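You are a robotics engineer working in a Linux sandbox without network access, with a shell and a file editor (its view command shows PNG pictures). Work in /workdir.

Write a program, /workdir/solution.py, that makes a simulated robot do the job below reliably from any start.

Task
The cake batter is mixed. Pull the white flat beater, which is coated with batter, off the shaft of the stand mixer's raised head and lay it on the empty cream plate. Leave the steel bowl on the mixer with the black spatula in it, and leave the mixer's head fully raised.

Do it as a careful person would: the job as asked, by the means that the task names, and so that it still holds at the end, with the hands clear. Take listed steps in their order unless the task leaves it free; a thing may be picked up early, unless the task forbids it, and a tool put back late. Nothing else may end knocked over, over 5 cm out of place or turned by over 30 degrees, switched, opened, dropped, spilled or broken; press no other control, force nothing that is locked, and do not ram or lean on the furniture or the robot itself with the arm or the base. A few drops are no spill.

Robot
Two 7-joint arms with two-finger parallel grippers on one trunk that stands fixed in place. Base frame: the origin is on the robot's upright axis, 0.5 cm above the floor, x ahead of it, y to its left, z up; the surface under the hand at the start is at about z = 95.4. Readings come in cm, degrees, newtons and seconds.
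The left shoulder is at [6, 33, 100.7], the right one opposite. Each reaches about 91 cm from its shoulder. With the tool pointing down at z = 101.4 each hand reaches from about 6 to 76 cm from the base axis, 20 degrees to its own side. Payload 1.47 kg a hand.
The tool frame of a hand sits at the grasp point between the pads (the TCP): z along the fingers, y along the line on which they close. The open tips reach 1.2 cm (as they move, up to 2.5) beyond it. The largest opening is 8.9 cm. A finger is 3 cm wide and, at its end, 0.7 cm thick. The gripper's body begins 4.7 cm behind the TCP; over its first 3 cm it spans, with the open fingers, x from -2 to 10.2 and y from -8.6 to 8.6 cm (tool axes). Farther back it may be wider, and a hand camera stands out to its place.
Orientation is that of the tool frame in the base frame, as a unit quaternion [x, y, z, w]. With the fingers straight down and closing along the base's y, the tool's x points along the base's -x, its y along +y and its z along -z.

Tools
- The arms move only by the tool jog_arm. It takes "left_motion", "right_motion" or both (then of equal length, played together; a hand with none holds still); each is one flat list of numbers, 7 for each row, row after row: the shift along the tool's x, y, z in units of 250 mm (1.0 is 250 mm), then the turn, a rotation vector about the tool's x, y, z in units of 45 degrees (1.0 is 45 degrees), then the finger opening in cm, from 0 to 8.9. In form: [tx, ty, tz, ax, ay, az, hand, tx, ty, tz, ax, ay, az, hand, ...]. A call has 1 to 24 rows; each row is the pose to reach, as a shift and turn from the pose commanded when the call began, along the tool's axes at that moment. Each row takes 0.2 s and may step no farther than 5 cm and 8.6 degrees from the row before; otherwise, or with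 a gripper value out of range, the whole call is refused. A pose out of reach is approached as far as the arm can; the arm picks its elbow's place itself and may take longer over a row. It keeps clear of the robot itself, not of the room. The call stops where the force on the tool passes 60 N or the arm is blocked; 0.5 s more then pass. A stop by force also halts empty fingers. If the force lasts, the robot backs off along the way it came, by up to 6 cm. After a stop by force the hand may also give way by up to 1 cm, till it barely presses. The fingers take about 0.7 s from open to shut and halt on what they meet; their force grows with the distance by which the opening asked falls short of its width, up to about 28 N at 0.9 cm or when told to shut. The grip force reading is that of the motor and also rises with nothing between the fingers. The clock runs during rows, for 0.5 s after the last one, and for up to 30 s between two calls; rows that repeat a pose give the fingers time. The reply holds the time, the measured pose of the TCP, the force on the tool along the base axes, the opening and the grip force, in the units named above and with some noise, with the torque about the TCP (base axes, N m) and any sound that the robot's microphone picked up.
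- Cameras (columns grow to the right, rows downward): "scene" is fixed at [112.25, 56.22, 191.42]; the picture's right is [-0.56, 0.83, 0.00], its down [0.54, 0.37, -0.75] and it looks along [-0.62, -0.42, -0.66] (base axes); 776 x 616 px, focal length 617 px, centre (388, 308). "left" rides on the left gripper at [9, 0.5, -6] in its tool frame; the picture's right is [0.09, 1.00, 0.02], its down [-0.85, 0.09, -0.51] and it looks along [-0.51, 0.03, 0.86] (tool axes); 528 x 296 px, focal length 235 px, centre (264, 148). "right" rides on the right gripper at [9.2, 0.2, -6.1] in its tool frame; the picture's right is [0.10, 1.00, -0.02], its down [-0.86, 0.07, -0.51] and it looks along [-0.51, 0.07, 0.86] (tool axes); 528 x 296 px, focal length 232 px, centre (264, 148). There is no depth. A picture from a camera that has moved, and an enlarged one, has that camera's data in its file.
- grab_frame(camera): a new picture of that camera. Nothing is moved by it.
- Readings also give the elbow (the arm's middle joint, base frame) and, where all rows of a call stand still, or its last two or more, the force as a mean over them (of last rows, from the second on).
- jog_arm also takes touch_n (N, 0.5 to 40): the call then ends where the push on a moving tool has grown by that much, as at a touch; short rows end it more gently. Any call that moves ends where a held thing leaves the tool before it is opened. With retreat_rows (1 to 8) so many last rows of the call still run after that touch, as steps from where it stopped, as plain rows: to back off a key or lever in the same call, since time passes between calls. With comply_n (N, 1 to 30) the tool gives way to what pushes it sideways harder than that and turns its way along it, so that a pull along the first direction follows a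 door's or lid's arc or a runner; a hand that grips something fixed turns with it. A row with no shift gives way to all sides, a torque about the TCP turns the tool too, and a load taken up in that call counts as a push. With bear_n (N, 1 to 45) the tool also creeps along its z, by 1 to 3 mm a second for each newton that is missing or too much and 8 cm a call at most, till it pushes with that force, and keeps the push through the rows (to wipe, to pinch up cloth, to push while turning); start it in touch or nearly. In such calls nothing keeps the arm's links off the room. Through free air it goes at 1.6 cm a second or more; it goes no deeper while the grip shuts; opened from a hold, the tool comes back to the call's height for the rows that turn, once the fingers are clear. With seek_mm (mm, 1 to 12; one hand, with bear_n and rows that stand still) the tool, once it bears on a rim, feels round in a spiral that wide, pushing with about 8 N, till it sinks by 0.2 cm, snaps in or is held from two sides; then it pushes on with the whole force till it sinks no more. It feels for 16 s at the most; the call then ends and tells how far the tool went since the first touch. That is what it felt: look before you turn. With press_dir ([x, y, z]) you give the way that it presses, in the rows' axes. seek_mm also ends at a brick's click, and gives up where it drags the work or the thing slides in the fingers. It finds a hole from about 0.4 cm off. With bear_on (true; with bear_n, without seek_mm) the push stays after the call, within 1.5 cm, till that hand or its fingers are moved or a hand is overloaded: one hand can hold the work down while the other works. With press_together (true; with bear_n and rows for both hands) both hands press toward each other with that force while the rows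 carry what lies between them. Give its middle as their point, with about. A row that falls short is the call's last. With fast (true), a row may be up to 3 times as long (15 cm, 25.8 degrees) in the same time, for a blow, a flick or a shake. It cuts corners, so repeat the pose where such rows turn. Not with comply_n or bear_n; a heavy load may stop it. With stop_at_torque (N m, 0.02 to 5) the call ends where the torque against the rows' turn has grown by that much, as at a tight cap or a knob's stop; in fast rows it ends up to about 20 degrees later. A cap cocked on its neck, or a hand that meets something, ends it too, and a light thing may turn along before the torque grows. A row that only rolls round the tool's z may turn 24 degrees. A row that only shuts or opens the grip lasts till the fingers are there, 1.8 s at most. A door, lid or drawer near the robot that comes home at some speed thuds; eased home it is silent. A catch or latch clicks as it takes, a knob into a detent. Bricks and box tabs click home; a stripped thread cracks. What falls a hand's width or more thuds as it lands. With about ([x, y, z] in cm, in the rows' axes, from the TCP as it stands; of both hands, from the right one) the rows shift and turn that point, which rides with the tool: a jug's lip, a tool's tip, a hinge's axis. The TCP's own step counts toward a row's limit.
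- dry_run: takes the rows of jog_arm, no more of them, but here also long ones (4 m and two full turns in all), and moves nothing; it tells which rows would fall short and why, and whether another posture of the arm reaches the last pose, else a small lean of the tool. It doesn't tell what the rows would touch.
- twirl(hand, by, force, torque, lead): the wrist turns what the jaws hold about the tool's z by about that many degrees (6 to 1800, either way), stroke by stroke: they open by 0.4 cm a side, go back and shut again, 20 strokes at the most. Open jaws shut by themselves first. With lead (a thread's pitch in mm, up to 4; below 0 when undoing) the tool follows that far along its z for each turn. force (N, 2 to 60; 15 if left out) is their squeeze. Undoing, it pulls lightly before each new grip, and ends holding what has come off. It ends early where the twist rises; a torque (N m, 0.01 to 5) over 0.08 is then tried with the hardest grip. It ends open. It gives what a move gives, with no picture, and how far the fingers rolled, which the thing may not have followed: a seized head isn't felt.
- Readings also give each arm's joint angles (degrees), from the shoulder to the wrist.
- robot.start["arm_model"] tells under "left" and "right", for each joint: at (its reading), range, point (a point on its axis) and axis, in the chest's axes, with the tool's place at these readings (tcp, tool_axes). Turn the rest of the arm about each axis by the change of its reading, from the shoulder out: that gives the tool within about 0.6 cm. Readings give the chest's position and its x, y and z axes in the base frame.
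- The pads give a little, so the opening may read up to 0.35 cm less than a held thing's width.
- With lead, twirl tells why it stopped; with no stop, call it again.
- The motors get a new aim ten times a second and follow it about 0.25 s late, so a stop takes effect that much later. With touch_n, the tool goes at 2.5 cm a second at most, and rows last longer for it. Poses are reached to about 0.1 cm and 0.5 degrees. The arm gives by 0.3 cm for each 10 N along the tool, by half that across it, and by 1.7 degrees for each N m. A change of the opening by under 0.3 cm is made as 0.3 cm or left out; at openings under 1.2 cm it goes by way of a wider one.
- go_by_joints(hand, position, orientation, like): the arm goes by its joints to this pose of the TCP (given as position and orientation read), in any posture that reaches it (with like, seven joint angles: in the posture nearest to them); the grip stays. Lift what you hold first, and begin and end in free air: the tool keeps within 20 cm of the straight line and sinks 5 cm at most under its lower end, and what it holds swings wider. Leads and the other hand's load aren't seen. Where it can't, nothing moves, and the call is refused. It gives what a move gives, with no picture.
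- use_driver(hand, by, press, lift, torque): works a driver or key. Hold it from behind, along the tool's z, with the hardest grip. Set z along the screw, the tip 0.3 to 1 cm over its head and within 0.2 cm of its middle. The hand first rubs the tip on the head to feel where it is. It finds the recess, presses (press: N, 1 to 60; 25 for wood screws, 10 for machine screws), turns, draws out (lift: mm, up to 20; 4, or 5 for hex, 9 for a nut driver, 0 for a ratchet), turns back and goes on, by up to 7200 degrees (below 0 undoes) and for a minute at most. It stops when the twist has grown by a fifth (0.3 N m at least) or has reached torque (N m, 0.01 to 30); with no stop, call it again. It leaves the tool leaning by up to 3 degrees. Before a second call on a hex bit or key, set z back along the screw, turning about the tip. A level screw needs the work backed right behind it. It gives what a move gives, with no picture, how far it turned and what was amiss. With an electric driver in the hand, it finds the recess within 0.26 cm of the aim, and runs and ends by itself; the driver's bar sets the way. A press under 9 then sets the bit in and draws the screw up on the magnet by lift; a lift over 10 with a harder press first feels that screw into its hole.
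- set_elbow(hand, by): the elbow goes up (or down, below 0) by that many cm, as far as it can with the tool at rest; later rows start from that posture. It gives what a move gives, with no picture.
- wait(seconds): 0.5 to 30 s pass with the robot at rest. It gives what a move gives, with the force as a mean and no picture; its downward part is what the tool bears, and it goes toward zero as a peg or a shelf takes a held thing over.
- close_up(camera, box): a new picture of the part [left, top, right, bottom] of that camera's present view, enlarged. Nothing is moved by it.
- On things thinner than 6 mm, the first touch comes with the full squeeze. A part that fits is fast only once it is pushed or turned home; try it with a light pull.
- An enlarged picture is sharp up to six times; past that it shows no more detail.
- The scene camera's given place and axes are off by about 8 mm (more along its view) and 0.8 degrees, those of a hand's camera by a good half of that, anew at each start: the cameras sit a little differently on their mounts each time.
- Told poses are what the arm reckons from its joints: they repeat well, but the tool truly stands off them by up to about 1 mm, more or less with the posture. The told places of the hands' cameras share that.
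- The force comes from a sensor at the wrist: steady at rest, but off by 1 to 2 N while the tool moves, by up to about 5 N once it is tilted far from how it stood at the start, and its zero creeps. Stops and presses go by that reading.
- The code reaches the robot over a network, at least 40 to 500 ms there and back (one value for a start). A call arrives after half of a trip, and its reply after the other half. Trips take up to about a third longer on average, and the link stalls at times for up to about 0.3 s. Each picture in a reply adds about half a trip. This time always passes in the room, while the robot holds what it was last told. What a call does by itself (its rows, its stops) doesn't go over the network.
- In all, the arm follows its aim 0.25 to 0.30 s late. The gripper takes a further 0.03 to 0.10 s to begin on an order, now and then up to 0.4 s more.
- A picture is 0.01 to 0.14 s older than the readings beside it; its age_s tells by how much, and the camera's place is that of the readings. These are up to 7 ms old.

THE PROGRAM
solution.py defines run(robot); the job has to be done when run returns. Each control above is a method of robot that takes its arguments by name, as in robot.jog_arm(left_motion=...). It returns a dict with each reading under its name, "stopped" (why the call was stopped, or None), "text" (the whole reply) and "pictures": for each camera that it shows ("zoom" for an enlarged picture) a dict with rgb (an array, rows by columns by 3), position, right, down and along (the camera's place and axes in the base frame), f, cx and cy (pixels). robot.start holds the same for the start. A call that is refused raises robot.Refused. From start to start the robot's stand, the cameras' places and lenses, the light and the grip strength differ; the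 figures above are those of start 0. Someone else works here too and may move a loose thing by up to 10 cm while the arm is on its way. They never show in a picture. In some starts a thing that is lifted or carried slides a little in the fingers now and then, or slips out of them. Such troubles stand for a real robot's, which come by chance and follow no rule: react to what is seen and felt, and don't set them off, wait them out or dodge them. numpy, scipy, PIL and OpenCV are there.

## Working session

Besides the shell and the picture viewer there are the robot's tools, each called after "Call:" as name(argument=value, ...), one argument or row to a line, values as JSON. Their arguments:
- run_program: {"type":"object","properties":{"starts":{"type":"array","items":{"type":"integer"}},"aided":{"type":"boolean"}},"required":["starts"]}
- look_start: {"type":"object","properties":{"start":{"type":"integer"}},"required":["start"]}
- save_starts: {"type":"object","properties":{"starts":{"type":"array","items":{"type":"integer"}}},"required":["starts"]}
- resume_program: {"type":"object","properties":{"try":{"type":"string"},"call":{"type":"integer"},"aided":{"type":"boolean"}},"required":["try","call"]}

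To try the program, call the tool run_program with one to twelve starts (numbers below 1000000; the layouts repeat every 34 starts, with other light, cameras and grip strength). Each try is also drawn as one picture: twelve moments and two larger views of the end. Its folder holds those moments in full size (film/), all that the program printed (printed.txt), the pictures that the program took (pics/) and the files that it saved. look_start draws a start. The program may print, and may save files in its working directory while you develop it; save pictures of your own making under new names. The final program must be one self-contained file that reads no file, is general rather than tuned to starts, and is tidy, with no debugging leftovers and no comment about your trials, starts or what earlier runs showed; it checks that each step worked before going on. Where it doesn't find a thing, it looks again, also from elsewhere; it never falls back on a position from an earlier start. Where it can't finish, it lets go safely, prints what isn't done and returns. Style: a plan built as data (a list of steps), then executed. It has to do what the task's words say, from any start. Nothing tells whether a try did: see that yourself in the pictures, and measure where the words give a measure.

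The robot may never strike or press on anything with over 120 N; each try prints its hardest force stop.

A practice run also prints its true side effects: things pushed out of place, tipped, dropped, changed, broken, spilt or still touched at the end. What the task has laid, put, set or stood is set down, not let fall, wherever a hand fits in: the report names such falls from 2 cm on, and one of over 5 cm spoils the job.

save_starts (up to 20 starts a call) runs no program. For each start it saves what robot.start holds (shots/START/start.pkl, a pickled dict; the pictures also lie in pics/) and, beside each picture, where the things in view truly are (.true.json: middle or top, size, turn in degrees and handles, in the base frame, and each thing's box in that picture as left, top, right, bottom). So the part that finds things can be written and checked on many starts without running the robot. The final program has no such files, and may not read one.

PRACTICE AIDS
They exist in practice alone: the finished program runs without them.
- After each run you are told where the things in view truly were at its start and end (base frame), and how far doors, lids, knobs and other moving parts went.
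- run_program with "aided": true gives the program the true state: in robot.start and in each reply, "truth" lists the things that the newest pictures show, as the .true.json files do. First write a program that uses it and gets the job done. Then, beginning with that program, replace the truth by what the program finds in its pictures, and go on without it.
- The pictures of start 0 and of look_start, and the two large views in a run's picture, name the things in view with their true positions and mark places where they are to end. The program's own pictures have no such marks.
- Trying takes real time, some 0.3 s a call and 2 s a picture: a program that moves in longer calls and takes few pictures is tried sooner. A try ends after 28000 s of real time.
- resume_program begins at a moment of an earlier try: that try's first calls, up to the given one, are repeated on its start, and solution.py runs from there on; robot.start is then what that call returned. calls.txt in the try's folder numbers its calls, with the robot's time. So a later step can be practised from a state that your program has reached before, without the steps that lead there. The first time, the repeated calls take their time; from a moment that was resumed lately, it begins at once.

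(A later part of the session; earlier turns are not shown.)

```bash
cd /workdir && ./build.sh && python dev/unused.py; awk 'length>120' solution.py; wc -l solution.py; grep -n "open(\|pickle\|truth\|import " solution.py; cat src/20_shapes.py src/25_vision.py src/30_arm.py src/40_plan.py
```

```text
['_']
1374 solution.py
8:from collections import namedtuple
9:from contextlib import suppress
10:from enum import Enum
11:from functools import cache
12:from itertools import product
14:import cv2
15:import numpy as np
16:from scipy import ndimage
17:from scipy.sparse.csgraph import dijkstra
18:from scipy.spatial.transform import Rotation
436:    def is_open(self, a, b, margin):
480:        if not self.is_open(start, goal, margin):
496:        is_open = cache(lambda a, b: self.is_open(nodes[a], nodes[b], margin))
504:            blocked = [leg for leg in zip(route, route[1:]) if not is_open(*leg)]
# ---------------------------------------------------------------- drawings of the things, in cm

def resampled(corners, spacing):
    """Evenly spaced points along a line through the corners, and its direction at each."""
    corners = np.array(corners, float)
    run = np.r_[0, np.cumsum(length(np.diff(corners, axis=0)))]
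    marks = np.linspace(0, run[-1], max(2, round(run[-1] / spacing)) + 1)
    ends, middles = (np.transpose([np.interp(at, run, c) for c in corners.T])
                     for at in (marks, (marks[1:] + marks[:-1]) / 2))
    return middles, unit(np.diff(ends, axis=0))


def edge(corners, spacing, radius=0.0, away_from=(0, 0, 0)):
    """Outline rows (point, direction, outward, radius) for a sharp edge, or for one side of a round bar."""
    points, directions = resampled(corners, spacing)
    return np.float32(np.c_[points, directions, points - away_from, np.full(len(points), radius)])


def bar(corners, spacing, radius):
    """Outline rows for both sides of a round bar."""
    return np.vstack([edge(corners, spacing, side * radius, (31, 17, 23)) for side in (-1, 1)])


def hoop(centre, radius, first, second, start=0, end=360):
    angles = np.radians(np.linspace(start, end, 61))[:, None]
    return centre + radius * (np.cos(angles) * first + np.sin(angles) * second)


def moved(frame, outline):
    rows = outline[:, :9].reshape(-1, 3, 3) @ frame[:3, :3].T
    rows[:, 0] += frame[:3, 3]
    return np.float32(np.c_[rows.reshape(-1, 9), outline[:, 9]])


def blade(*corners):
    return [(0, up, side) for side, up in corners]


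BLADE_RIM = blade((-6.9, -5.6), (-7.05, -7), (-6.75, -8.75), (-6, -10.45), (-4.85, -12.15),
                  (-3.15, -13.6), (-1.6, -14.35), (0, -14.55), (1.6, -14.3), (3.15, -13.55),
                  (4.75, -12.2), (5.9, -10.45), (6.7, -8.55), (7, -7), (6.85, -5.9))
SHOULDERS = blade((6.65, -5.4), (6, -4.7), (4.95, -4.3), (1.05, -3.8), (-1.05, -3.8), (-4.95, -4.3), (-6, -4.75))
PLATE_RADIUS = 10.4
RAISED_HEAD = pose(turn(X, 33))
SEATED_BEATER = RAISED_HEAD @ pose(turn(Y, -26))
FINGER = np.array([(-1.45, 4.45, -1.2), (-1.45, 4.45, 1.2), (1.45, 4.45, 1.2), (1.45, 5.15, 1.25), (1.45, 5.35, -1.8)])

FINGERS_OUTLINE = np.vstack([edge(FINGER[k:k + 2] * (1, side, 1), spacing)
                             for side in (-1, 1) for k, spacing in enumerate((0.3, 0.25, 0.12, 0.3))])


def beater_outline(spacing):
    return np.vstack([
        edge(BLADE_RIM, spacing, 0.53, (0, -8, 0)), edge(BLADE_RIM[-3:], spacing, -0.53, (0, -8, 0)),
        bar(SHOULDERS[:4], spacing, 0.35), bar(SHOULDERS[4:], spacing, 0.35),
        bar(blade((0, 0), (0, -2.75)), spacing * 0.7, 1), bar(blade((0, -4.35), (0, -5.8)), spacing, 0.42),
        bar(blade((1.5, -8.55), (4.2, -10.25)), spacing, 0.6), edge(blade((-0.95, 0.15), (0.95, 0.15)), spacing * 0.7),
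        edge(blade((-4.45, -7.75), (-2.1, -8.15), (-0.75, -7.7)), spacing)])


def mixer_outline(spacing):
    return np.vstack([moved(SEATED_BEATER, beater_outline(spacing)),
                      edge(hoop((0, -7.7, -12.2), 11, X, Y), 1.6 * spacing)])


def plate_outline(spacing):
    return edge(hoop((0, 0, 0), PLATE_RADIUS, X, Y), spacing)


# ---------------------------------------------------------------- seeing

class View:
    """A picture with its camera. Slack is how far (cm) what it shows may lie off by the camera's own error."""

    def __init__(self, picture, slack, correction=np.eye(4)):
        self.rgb, self.slack = picture["rgb"], slack
        self.f, self.centre = picture["f"], np.array([picture["cx"], picture["cy"]])
        axes = np.c_[picture["right"], picture["down"], picture["along"]]
        self.frame = correction @ pose(axes, picture["position"])
        self.fields = {}

    def project(self, points):
        local = apply(np.linalg.inv(self.frame), points)
        return self.centre + self.f * local[..., :2] / np.maximum(local[..., 2:], 1)

    def edges(self, blur):
        """Each pixel's edge direction as a vector at twice its angle, about 1 long on a clear edge."""
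        level = int(round(2 * np.log2(max(blur, 0.7))))
        if level not in self.fields:
            blur = 2 ** (level / 2)
            fine = max(0.8, 0.35 * blur)
            tones = np.log(self.rgb.astype(np.float32) + 25) @ TONE_MIX
            tones = cv2.GaussianBlur(tones, (0, 0), fine)
            dx, dy = (cv2.Sobel(tones, -1, *order) / 8 for order in ((1, 0), (0, 1)))
            tensor = np.stack([(dx * dx - dy * dy).sum(2), (2 * dx * dy).sum(2), (dx * dx + dy * dy).sum(2)], 2)
            near = cv2.GaussianBlur(tensor, (0, 0), blur)
            wide = cv2.GaussianBlur(tensor[..., 2], (0, 0), 2 * blur + 1)
            floor = 0.02 ** 2 / (fine * blur)
            self.fields[level] = near[..., :2] / np.sqrt((near[..., 2] + floor) * (2 * wide + floor))[..., None]
        return self.fields[level]

    def sample(self, field, local):
        """A field's values where points of the camera's frame appear."""
        depth = np.where(local[..., 2:] > 1, local[..., 2:], 1e-3)
        where = np.clip(self.centre - 0.5 + self.f * local[..., :2] / depth, -9, 9999).astype(np.float32)
        return cv2.remap(field, where, None, cv2.INTER_LINEAR)

    def match(self, outline, frames, scales, tolerance):
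        """How well the outline lies on the picture's edges, in each of the frames: about 1 at best, 0 by chance."""
        local = (np.linalg.inv(self.frame) @ frames).astype(np.float32)
        field = self.edges(tolerance * self.f / max(np.median(length(local[:, :3, 3])), 5))
        axes = local[:, :3, :3].transpose(0, 2, 1)
        scales = np.reshape(scales, (-1, 1, 1)).astype(np.float32)
        points = scales * (outline[:, :3] @ axes) + local[:, None, :3, 3]
        normals = np.cross(points, outline[:, 3:6] @ axes)
        normals /= length(normals)[..., None] + 1e-6
        side = np.sign(np.sum(normals * (outline[:, 6:9] @ axes), -1, keepdims=True))
        found = self.sample(field, points + side * scales * outline[:, 9:] * normals)
        a, b = normals[..., 0], normals[..., 1]
        return np.mean((found[..., 0] * (a * a - b * b) + found[..., 1] * 2 * a * b) / (a * a + b * b + 1e-6), 1)

    def trace(self, body):
        """An outline, in the base frame, of the clear edges that the picture shows on a body."""
        rows, columns = np.nonzero(length(self.edges(1)) > 0.8)
        rays = unit(np.c_[np.c_[columns, rows] + 0.5 - self.centre, np.full(len(rows), self.f)]) @ self.frame[:3, :3].T
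        points = np.tile(self.frame[:3, 3], (len(rays), 1))
        for _ in range(20):
            points += np.minimum(body(points), 50)[:, None] * rays
        angles = np.arctan2(*self.edges(1)[rows, columns, ::-1].T) / 2
        directions = np.c_[-np.sin(angles), np.cos(angles)] @ self.frame[:3, :2].T
        return np.float32(np.c_[points, directions, rays, np.zeros(len(rays))])[body(points) < 0.1]


def climb(score, guess, spread, tolerances):
    """The parameters near a guess that score best, by sampling ever closer round the best samples."""
    mean, shape = np.array(guess, float), np.diag(np.square(spread))
    for tolerance in tolerances:
        for _ in range(8):
            samples = RANDOM.multivariate_normal(mean, shape, 30 * len(mean), method="eigh")
            best = samples[np.argsort(-score(samples, tolerance))[:len(samples) // 6]]
            shape = 0.35 * shape + 0.65 * (best - mean).T @ (best - mean) / len(best)
            mean = best.mean(0)
        shape *= 3
    return mean


def fit(outline, views, frame, scale, spread, tolerances, about=None):
    """Fit an outline to the views; gives its frame, its scale and its match in each view.

    Spread is the doubt about the guess: shifts along and turns about some axes (its own if none), and scale.
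    """
    free, about = np.flatnonzero(spread), frame if about is None else about
    within = np.linalg.inv(about) @ frame

    def placed(samples):
        change = np.zeros((len(samples), 7))
        change[:, free] = samples[:, :len(free)]
        motion = pose(Rotation.from_rotvec(change[:, 3:6], degrees=True).as_matrix(), change[:, :3])
        return about @ motion @ within, np.clip(scale + change[:, 6], *SIZE_RANGE)

    def matches(samples, tolerance):
        frames, scales = placed(samples)
        errors = samples[:, len(free):].reshape(len(samples), -1, 2)
        return np.array([
            view.match(outline, shifted(frames, view.slack * errors[:, k] @ view.frame[:3, :2].T), scales, tolerance)
            for k, view in enumerate(views)])

    def score(samples, tolerance):
        return matches(samples, tolerance).sum(0) - 0.015 * np.sum(samples[:, len(free):] ** 2, 1)

    spread = np.r_[np.take(spread, free), np.full(2 * len(views), 0.7)]
    best = climb(score, np.zeros(len(spread)), spread, tolerances)[None]
    frames, scales = placed(best)
    return frames[0], scales[0], matches(best, tolerances[-1])[:, 0]


def best_fit(outline, views, guesses, spread, tolerances, about=None):
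    fits = [fit(outline, views, frame, scale, spread, tolerances, about) for frame, scale in guesses]
    return max(fits, key=lambda found: found[2].sum())


def search(outline, views, low, high, variants, count=4, step=1.5):
    """The likeliest frames and scales of an outline in a region, out of some (axes, scale) variants."""
    grid = np.stack(np.meshgrid(*(np.arange(a, b + step, step) for a, b in zip(low, high)), indexing="ij"), -1)
    parts = np.array_split(grid.reshape(-1, 3), grid.size // 6000 + 1)
    totals = np.zeros((len(variants),) + grid.shape[:3])
    for total, (axes, scale) in zip(totals, variants):
        for view in views:
            found = [view.match(outline, pose(np.tile(axes, (len(part), 1, 1)), part), scale, 0.4 * step)
                     for part in parts]
            total += ndimage.maximum_filter(np.concatenate(found).reshape(total.shape),
                                            1 + 2 * round(view.slack / step))
    best = totals.max(0)
    peaks = np.argwhere(best == ndimage.maximum_filter(best, 5))
    peaks = [tuple(peak) for peak in peaks[np.argsort(-best[tuple(peaks.T)])[:count]]]
    chosen = [variants[np.argmax(totals[(slice(None),) + peak])] for peak in peaks]
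    return [(pose(axes, grid[peak]), scale) for peak, (axes, scale) in zip(peaks, chosen)]


# ---------------------------------------------------------------- arms

def gripper_balls(opening):
    """Balls (x, y, z, radius) that cover a gripper and its camera, in the tool frame."""
    half, ahead = opening / 2, 1.3 * (1 - (opening / FULL_OPENING) ** 2)
    balls = [(0, 0, -27, 5.2), (0, 0, -22, 4.8), (0, 0, -17, 4.2), (0, 0, -13, 4.2), (-4.7, 0, -10.3, 2.3),
             (5, 0, -10.5, 1.2), (7.5, 0, -9, 1.2), (9.8, 0, -7.2, 2.1)]
    for side in (-1, 1):
        balls += [(0, 4 * side, -16, 1.8), (0, 2 * side, -10, 3.4), (0, 2.6 * side, -7, 2.6),
                  (0, side * (0.75 * half + 3.6), ahead - 6.4, 1.7), (0, side * (half + 1.3), ahead - 3.2, 1.5)]
        balls += [(x, side * (half + 0.4), ahead + z, 0.7) for x in (-0.8, 0.8) for z in (0.5, -1.2)]
    return np.array(balls, float)


class Arm:
    """Kinematics of one arm, for many postures at once."""

    def __init__(self, start, hand):
        model = start["arm_model"][hand]
        chest = pose(np.transpose(start["chest axes"]), start["chest position"])
        self.zero = np.array(model["at"])
        self.low, self.high = np.transpose(model["range"]) + [[4], [-4]]
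        self.points = apply(chest, model["point"])
        self.axes = unit(model["axis"] @ chest[:3, :3].T)
        self.tool = chest @ pose(Rotation.from_matrix(np.transpose(model["tool_axes"])).as_matrix(), model["tcp"])

    def forward(self, joints):
        """Tool poses, and a point on each joint's axis and its direction."""
        frame, points, axes = pose(np.tile(np.eye(3), (len(joints), 1, 1))), [], []
        for point, axis, angle in zip(self.points, self.axes, (joints - self.zero).T):
            points.append(apply(frame, point))
            axes.append(frame[:, :3, :3] @ axis)
            rotation = turn(axis, angle)
            frame = frame @ pose(rotation, point - rotation @ point)
        return frame @ self.tool, np.stack(points, 1), np.stack(axes, 1)

    def solve(self, targets, seeds, rounds=50):
        """Postures near the seeds for the target poses, and which of them get there."""
        joints = np.array(seeds, float)
        targets = np.broadcast_to(targets, (len(joints), 4, 4))
        todo = np.arange(len(joints))
        for _ in range(rounds):
            if not len(todo):
                break
            tool, points, axes = self.forward(joints[todo])
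            twist = Rotation.from_matrix(targets[todo, :3, :3] @ tool[:, :3, :3].transpose(0, 2, 1)).as_rotvec()
            miss = np.c_[targets[todo, :3, 3] - tool[:, :3, 3], 20 * twist]
            size = length(miss)
            miss *= np.minimum(1, 10 / np.maximum(size, 1e-9))[:, None]
            slope = np.concatenate([np.cross(axes, tool[:, None, :3, 3] - points), 20 * axes], 2)
            for _ in range(2):
                step = (slope @ np.linalg.solve(slope.transpose(0, 2, 1) @ slope + np.eye(6), miss[..., None]))[..., 0]
                slope[((joints[todo] <= self.low) & (step < 0)) | ((joints[todo] >= self.high) & (step > 0))] = 0
            step *= np.minimum(1, 0.4 / np.maximum(np.abs(step).max(1), 1e-9))[:, None]
            joints[todo] = np.clip(joints[todo] + np.degrees(step), self.low, self.high)
            todo = todo[size > 0.03]
        return joints, ~np.isin(np.arange(len(joints)), todo)

    def random_postures(self, count):
        return (RANDOM.uniform(self.low, self.high, (count, 7)) * [0.6, 0.7, 0.6, 0.8, 1, 0.8, 1]
                + [0, 0, 0, 20, 0, 0, 0])

    def balls(self, joints, carried):
        """Centres and radii of balls that cover the arm and what its tool frame carries."""
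        tool, points, axes = self.forward(joints)
        shoulder, upper, elbow, wrist = (points[:, i] for i in (1, 2, 3, 5))
        forearm = axes[:, 4] * np.sign(np.sum(axes[:, 4] * (wrist - elbow), 1))[:, None]
        centres = [shoulder + k * (upper - shoulder) for k in (0, 0.3, 0.6, 0.85)] + [elbow]
        centres += [shoulder + 6 * axes[:, 1], elbow - 6 * axes[:, 3], wrist - 29 * forearm - 4 * axes[:, 3]]
        centres += [wrist - k * forearm for k in (28, 21, 14, 7, 0)] + [wrist + 5 * axes[:, 5]]
        centres = np.concatenate([np.stack(centres, 1), apply(tool, carried[:, :3])], 1)
        return centres, np.r_[LINK_RADII, carried[:, 3]]


# ---------------------------------------------------------------- free space

def box(frame, low, high, rounding=0.0):
    """Signed distance to a box with rounded edges."""
    inverse, middle, half = np.linalg.inv(frame), np.add(low, high) / 2, np.subtract(high, low) / 2

    def distance(points):
        out = np.abs(apply(inverse, points) - middle) - (half - rounding)
        return length(np.maximum(out, 0)) + np.minimum(out.max(-1), 0) - rounding
    return distance


def rod(a, b, radius):
    """Signed distance to a rod with round ends."""
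    a, along = np.asarray(a, float), np.subtract(b, a)
    return lambda p: length(p - a - np.clip((p - a) @ along / (along @ along), 0, 1)[..., None] * along) - radius


def drum(a, b, radius):
    """Signed distance to a cylinder with flat ends."""
    middle, axis, half = np.add(a, b) / 2, unit(np.subtract(b, a)), length(np.subtract(b, a)) / 2

    def distance(points):
        along = (points - middle) @ axis
        out = np.stack([length(points - middle - along[..., None] * axis) - radius, np.abs(along) - half], -1)
        return length(np.maximum(out, 0)) + np.minimum(out.max(-1), 0)
    return distance


def cluster(centres, radii):
    """Signed distance to a set of balls."""
    def distance(points):
        squares = np.sum(points ** 2, -1)[..., None] - 2 * points @ centres.T + np.sum(centres ** 2, -1)
        return (np.sqrt(np.maximum(squares, 0)) - radii).min(-1)
    return distance


def gap(obstacles, centres, radii):
    return np.min([(distance(centres) - radii).min(-1) for distance in obstacles], 0)


TRUNK = [rod((-9, 0, 74), (-9, 0, 150), 4.5), rod((-8, -5, 153), (-8, 5, 153), 9),
         box(pose(), (-16, -45, 60), (16, 45, 78))]


class Space:
    """The postures that one arm can take among some obstacles, and ways between them.

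    Load is the direction (tool axes) in which a held thing stands out; it could topple if that pointed up.
    """

    def __init__(self, arm, carried, obstacles, load=(0, 0, 0)):
        self.arm, self.carried, self.obstacles, self.load = arm, carried, obstacles + TRUNK, load

    def upturn(self, joints):
        rise = self.arm.forward(joints.reshape(-1, 7))[0][:, 2, :3] @ self.load
        return np.maximum(rise, 0).reshape(joints.shape[:-1])

    def clearance(self, joints):
        centres, radii = self.arm.balls(np.atleast_2d(joints), self.carried)
        hand = len(LINK_RADII)
        foot = rod(centres[0, 0], centres[0, 0] - 27 * Z, 7)(centres[:, hand - 2:]) - radii[hand - 2:]
        own = length(centres[:, hand:, None] - centres[:, None, :8]) - radii[hand:, None] - radii[:8]
        return np.min([gap(self.obstacles, centres, radii), foot.min(1), own.min((1, 2))], 0)

    def is_open(self, a, b, margin):
        """Whether the straight way keeps the load down and keeps the margin, which may shrink toward a tight end."""
        count = int(np.abs(b - a).sum() / 3) + 3
        upturn = self.upturn(span(a, b, 10))
        if upturn.max() > max(upturn[0], upturn[-1], MOST_UPTURN):
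            return False
        room = self.clearance(span(a, b, count))
        ramp = 0.15 * np.arange(count)
        return np.all(room > np.minimum(margin, np.minimum(room[0] + ramp, room[-1] + ramp[::-1]) - 0.3))

    def choose(self, routes, costs, near, margin, tries=24):
        """The best of several routes of tool poses: its index and its postures, or None.

        A route begins with its hardest pose, and the arm must get from each pose to the next without turning over.
        """
        routes = np.asarray(routes)
        index = np.repeat(np.arange(len(routes)), tries)
        seeds = self.arm.random_postures(len(index))
        seeds[::tries] = near
        chain, room = seeds[:, None], np.full(len(index), 8.0)
        for k in range(routes.shape[1]):
            joints, good = self.arm.solve(routes[index, k], chain[:, -1])
            good &= (joints[:, 3] > STRAIGHT_ELBOW) & ((np.abs(joints - chain[:, -1]).max(1) < 60) | (k == 0))
            if good.any():
                room[good] = np.minimum(room[good], self.clearance(joints[good]))
                good &= room > margin
            if not good.any():
                return None
            index, room, chain = index[good], room[good], np.concatenate([chain, joints[:, None]], 1)[good]
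        elbow_height = self.arm.forward(chain[:, 1])[1][:, 3, 2]
        total = np.broadcast_to(costs, len(routes))[index] + self.strain(chain[:, 1:], near).max(1) - 4 * elbow_height
        total += 600 * self.upturn(span(near, chain[:, -1], 8)).max(0)
        best = np.argmin(total + 150 / (room - margin + 0.5))
        return index[best], chain[best, 1:]

    def strain(self, joints, near):
        """How awkward postures are: far from a given one, stretched, or close to the joints' limits."""
        to_limit = np.minimum(joints - self.arm.low, self.arm.high - joints)
        cramp = np.maximum(25 - to_limit, 0).sum(-1) + np.maximum(STRAIGHT_ELBOW + 25 - joints[..., 3], 0)
        return 0.5 * np.abs(joints - near) @ JOINT_WEIGHTS + 3 * cramp

    def way(self, start, goal, margin):
        """Postures that lead from start to goal by straight joint moves, or None."""
        way = [start, goal]
        if not self.is_open(start, goal, margin):
            for scatter in (45, 25, 12):
                way = way and self.shortest_near(way, scatter, margin)
        return way

    def shortest_near(self, way, scatter, margin):
        """The shortest free way between the ends of a given one, on a map of random postures round it."""
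        along = resampled(way, 2)[0]
        vias = RANDOM.choice(along, 900) + RANDOM.normal(size=(900, 7)) * RANDOM.uniform(4, scatter, (900, 1))
        vias = np.clip(vias, self.arm.low, self.arm.high)
        vias = vias[(self.clearance(vias) > margin) & (self.upturn(vias) < MOST_UPTURN)]
        nodes = np.vstack([way[0], *way[:0:-1], vias[:3 * scatter]])
        places = self.arm.forward(nodes)[0][:, :3, 3]
        costs = length(places[:, None] - places) + 0.3 * np.abs(nodes[:, None] - nodes) @ JOINT_WEIGHTS + 5
        if np.any(self.load):
            costs[self.upturn(span(nodes[:, None], nodes, 5)[1:-1]).max(0) > MOST_UPTURN] = np.inf
        is_open = cache(lambda a, b: self.is_open(nodes[a], nodes[b], margin))
        for _ in range(500):
            onward = dijkstra(costs, indices=1, return_predecessors=True)[1]
            if onward[0] < 0:
                break
            route = [0]
            while route[-1] != 1:
                route.append(onward[route[-1]])
            blocked = [leg for leg in zip(route, route[1:]) if not is_open(*leg)]
            if not blocked:
                return list(nodes[route])
            for a, b in blocked:
                costs[a, b] = costs[b, a] = np.inf
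        return way if len(way) > 2 else None

    def hops(self, a, b, longest):
        """A straight joint move, cut into pieces in which the tool goes nearly straight too."""
        track = self.arm.forward(span(a, b, 13))[0][:, :3, 3]
        sinks = min(track[0, 2], track[-1, 2]) - track[:, 2].min()
        if np.abs(b - a).max() < 30 and sinks < 2 and length(np.diff(track, axis=0)).sum() < longest:
            return [b]
        return self.hops(a, (a + b) / 2, longest) + self.hops((a + b) / 2, b, longest)
```

```bash
cd /workdir && cp solution.py solution_062.py && cp -r src src_062; ls runs | sed 's/.*start//' | sort -n | uniq | tail -30 | tr '\n' ' '
```

```text
410 444 478 512 546 580 614 648 682 716 750 784 3400 3402 3403 3405 3409 3413 3415 3417 3429 3431 3432 3433 3436 3449 3463 3467 3470 3504 
```

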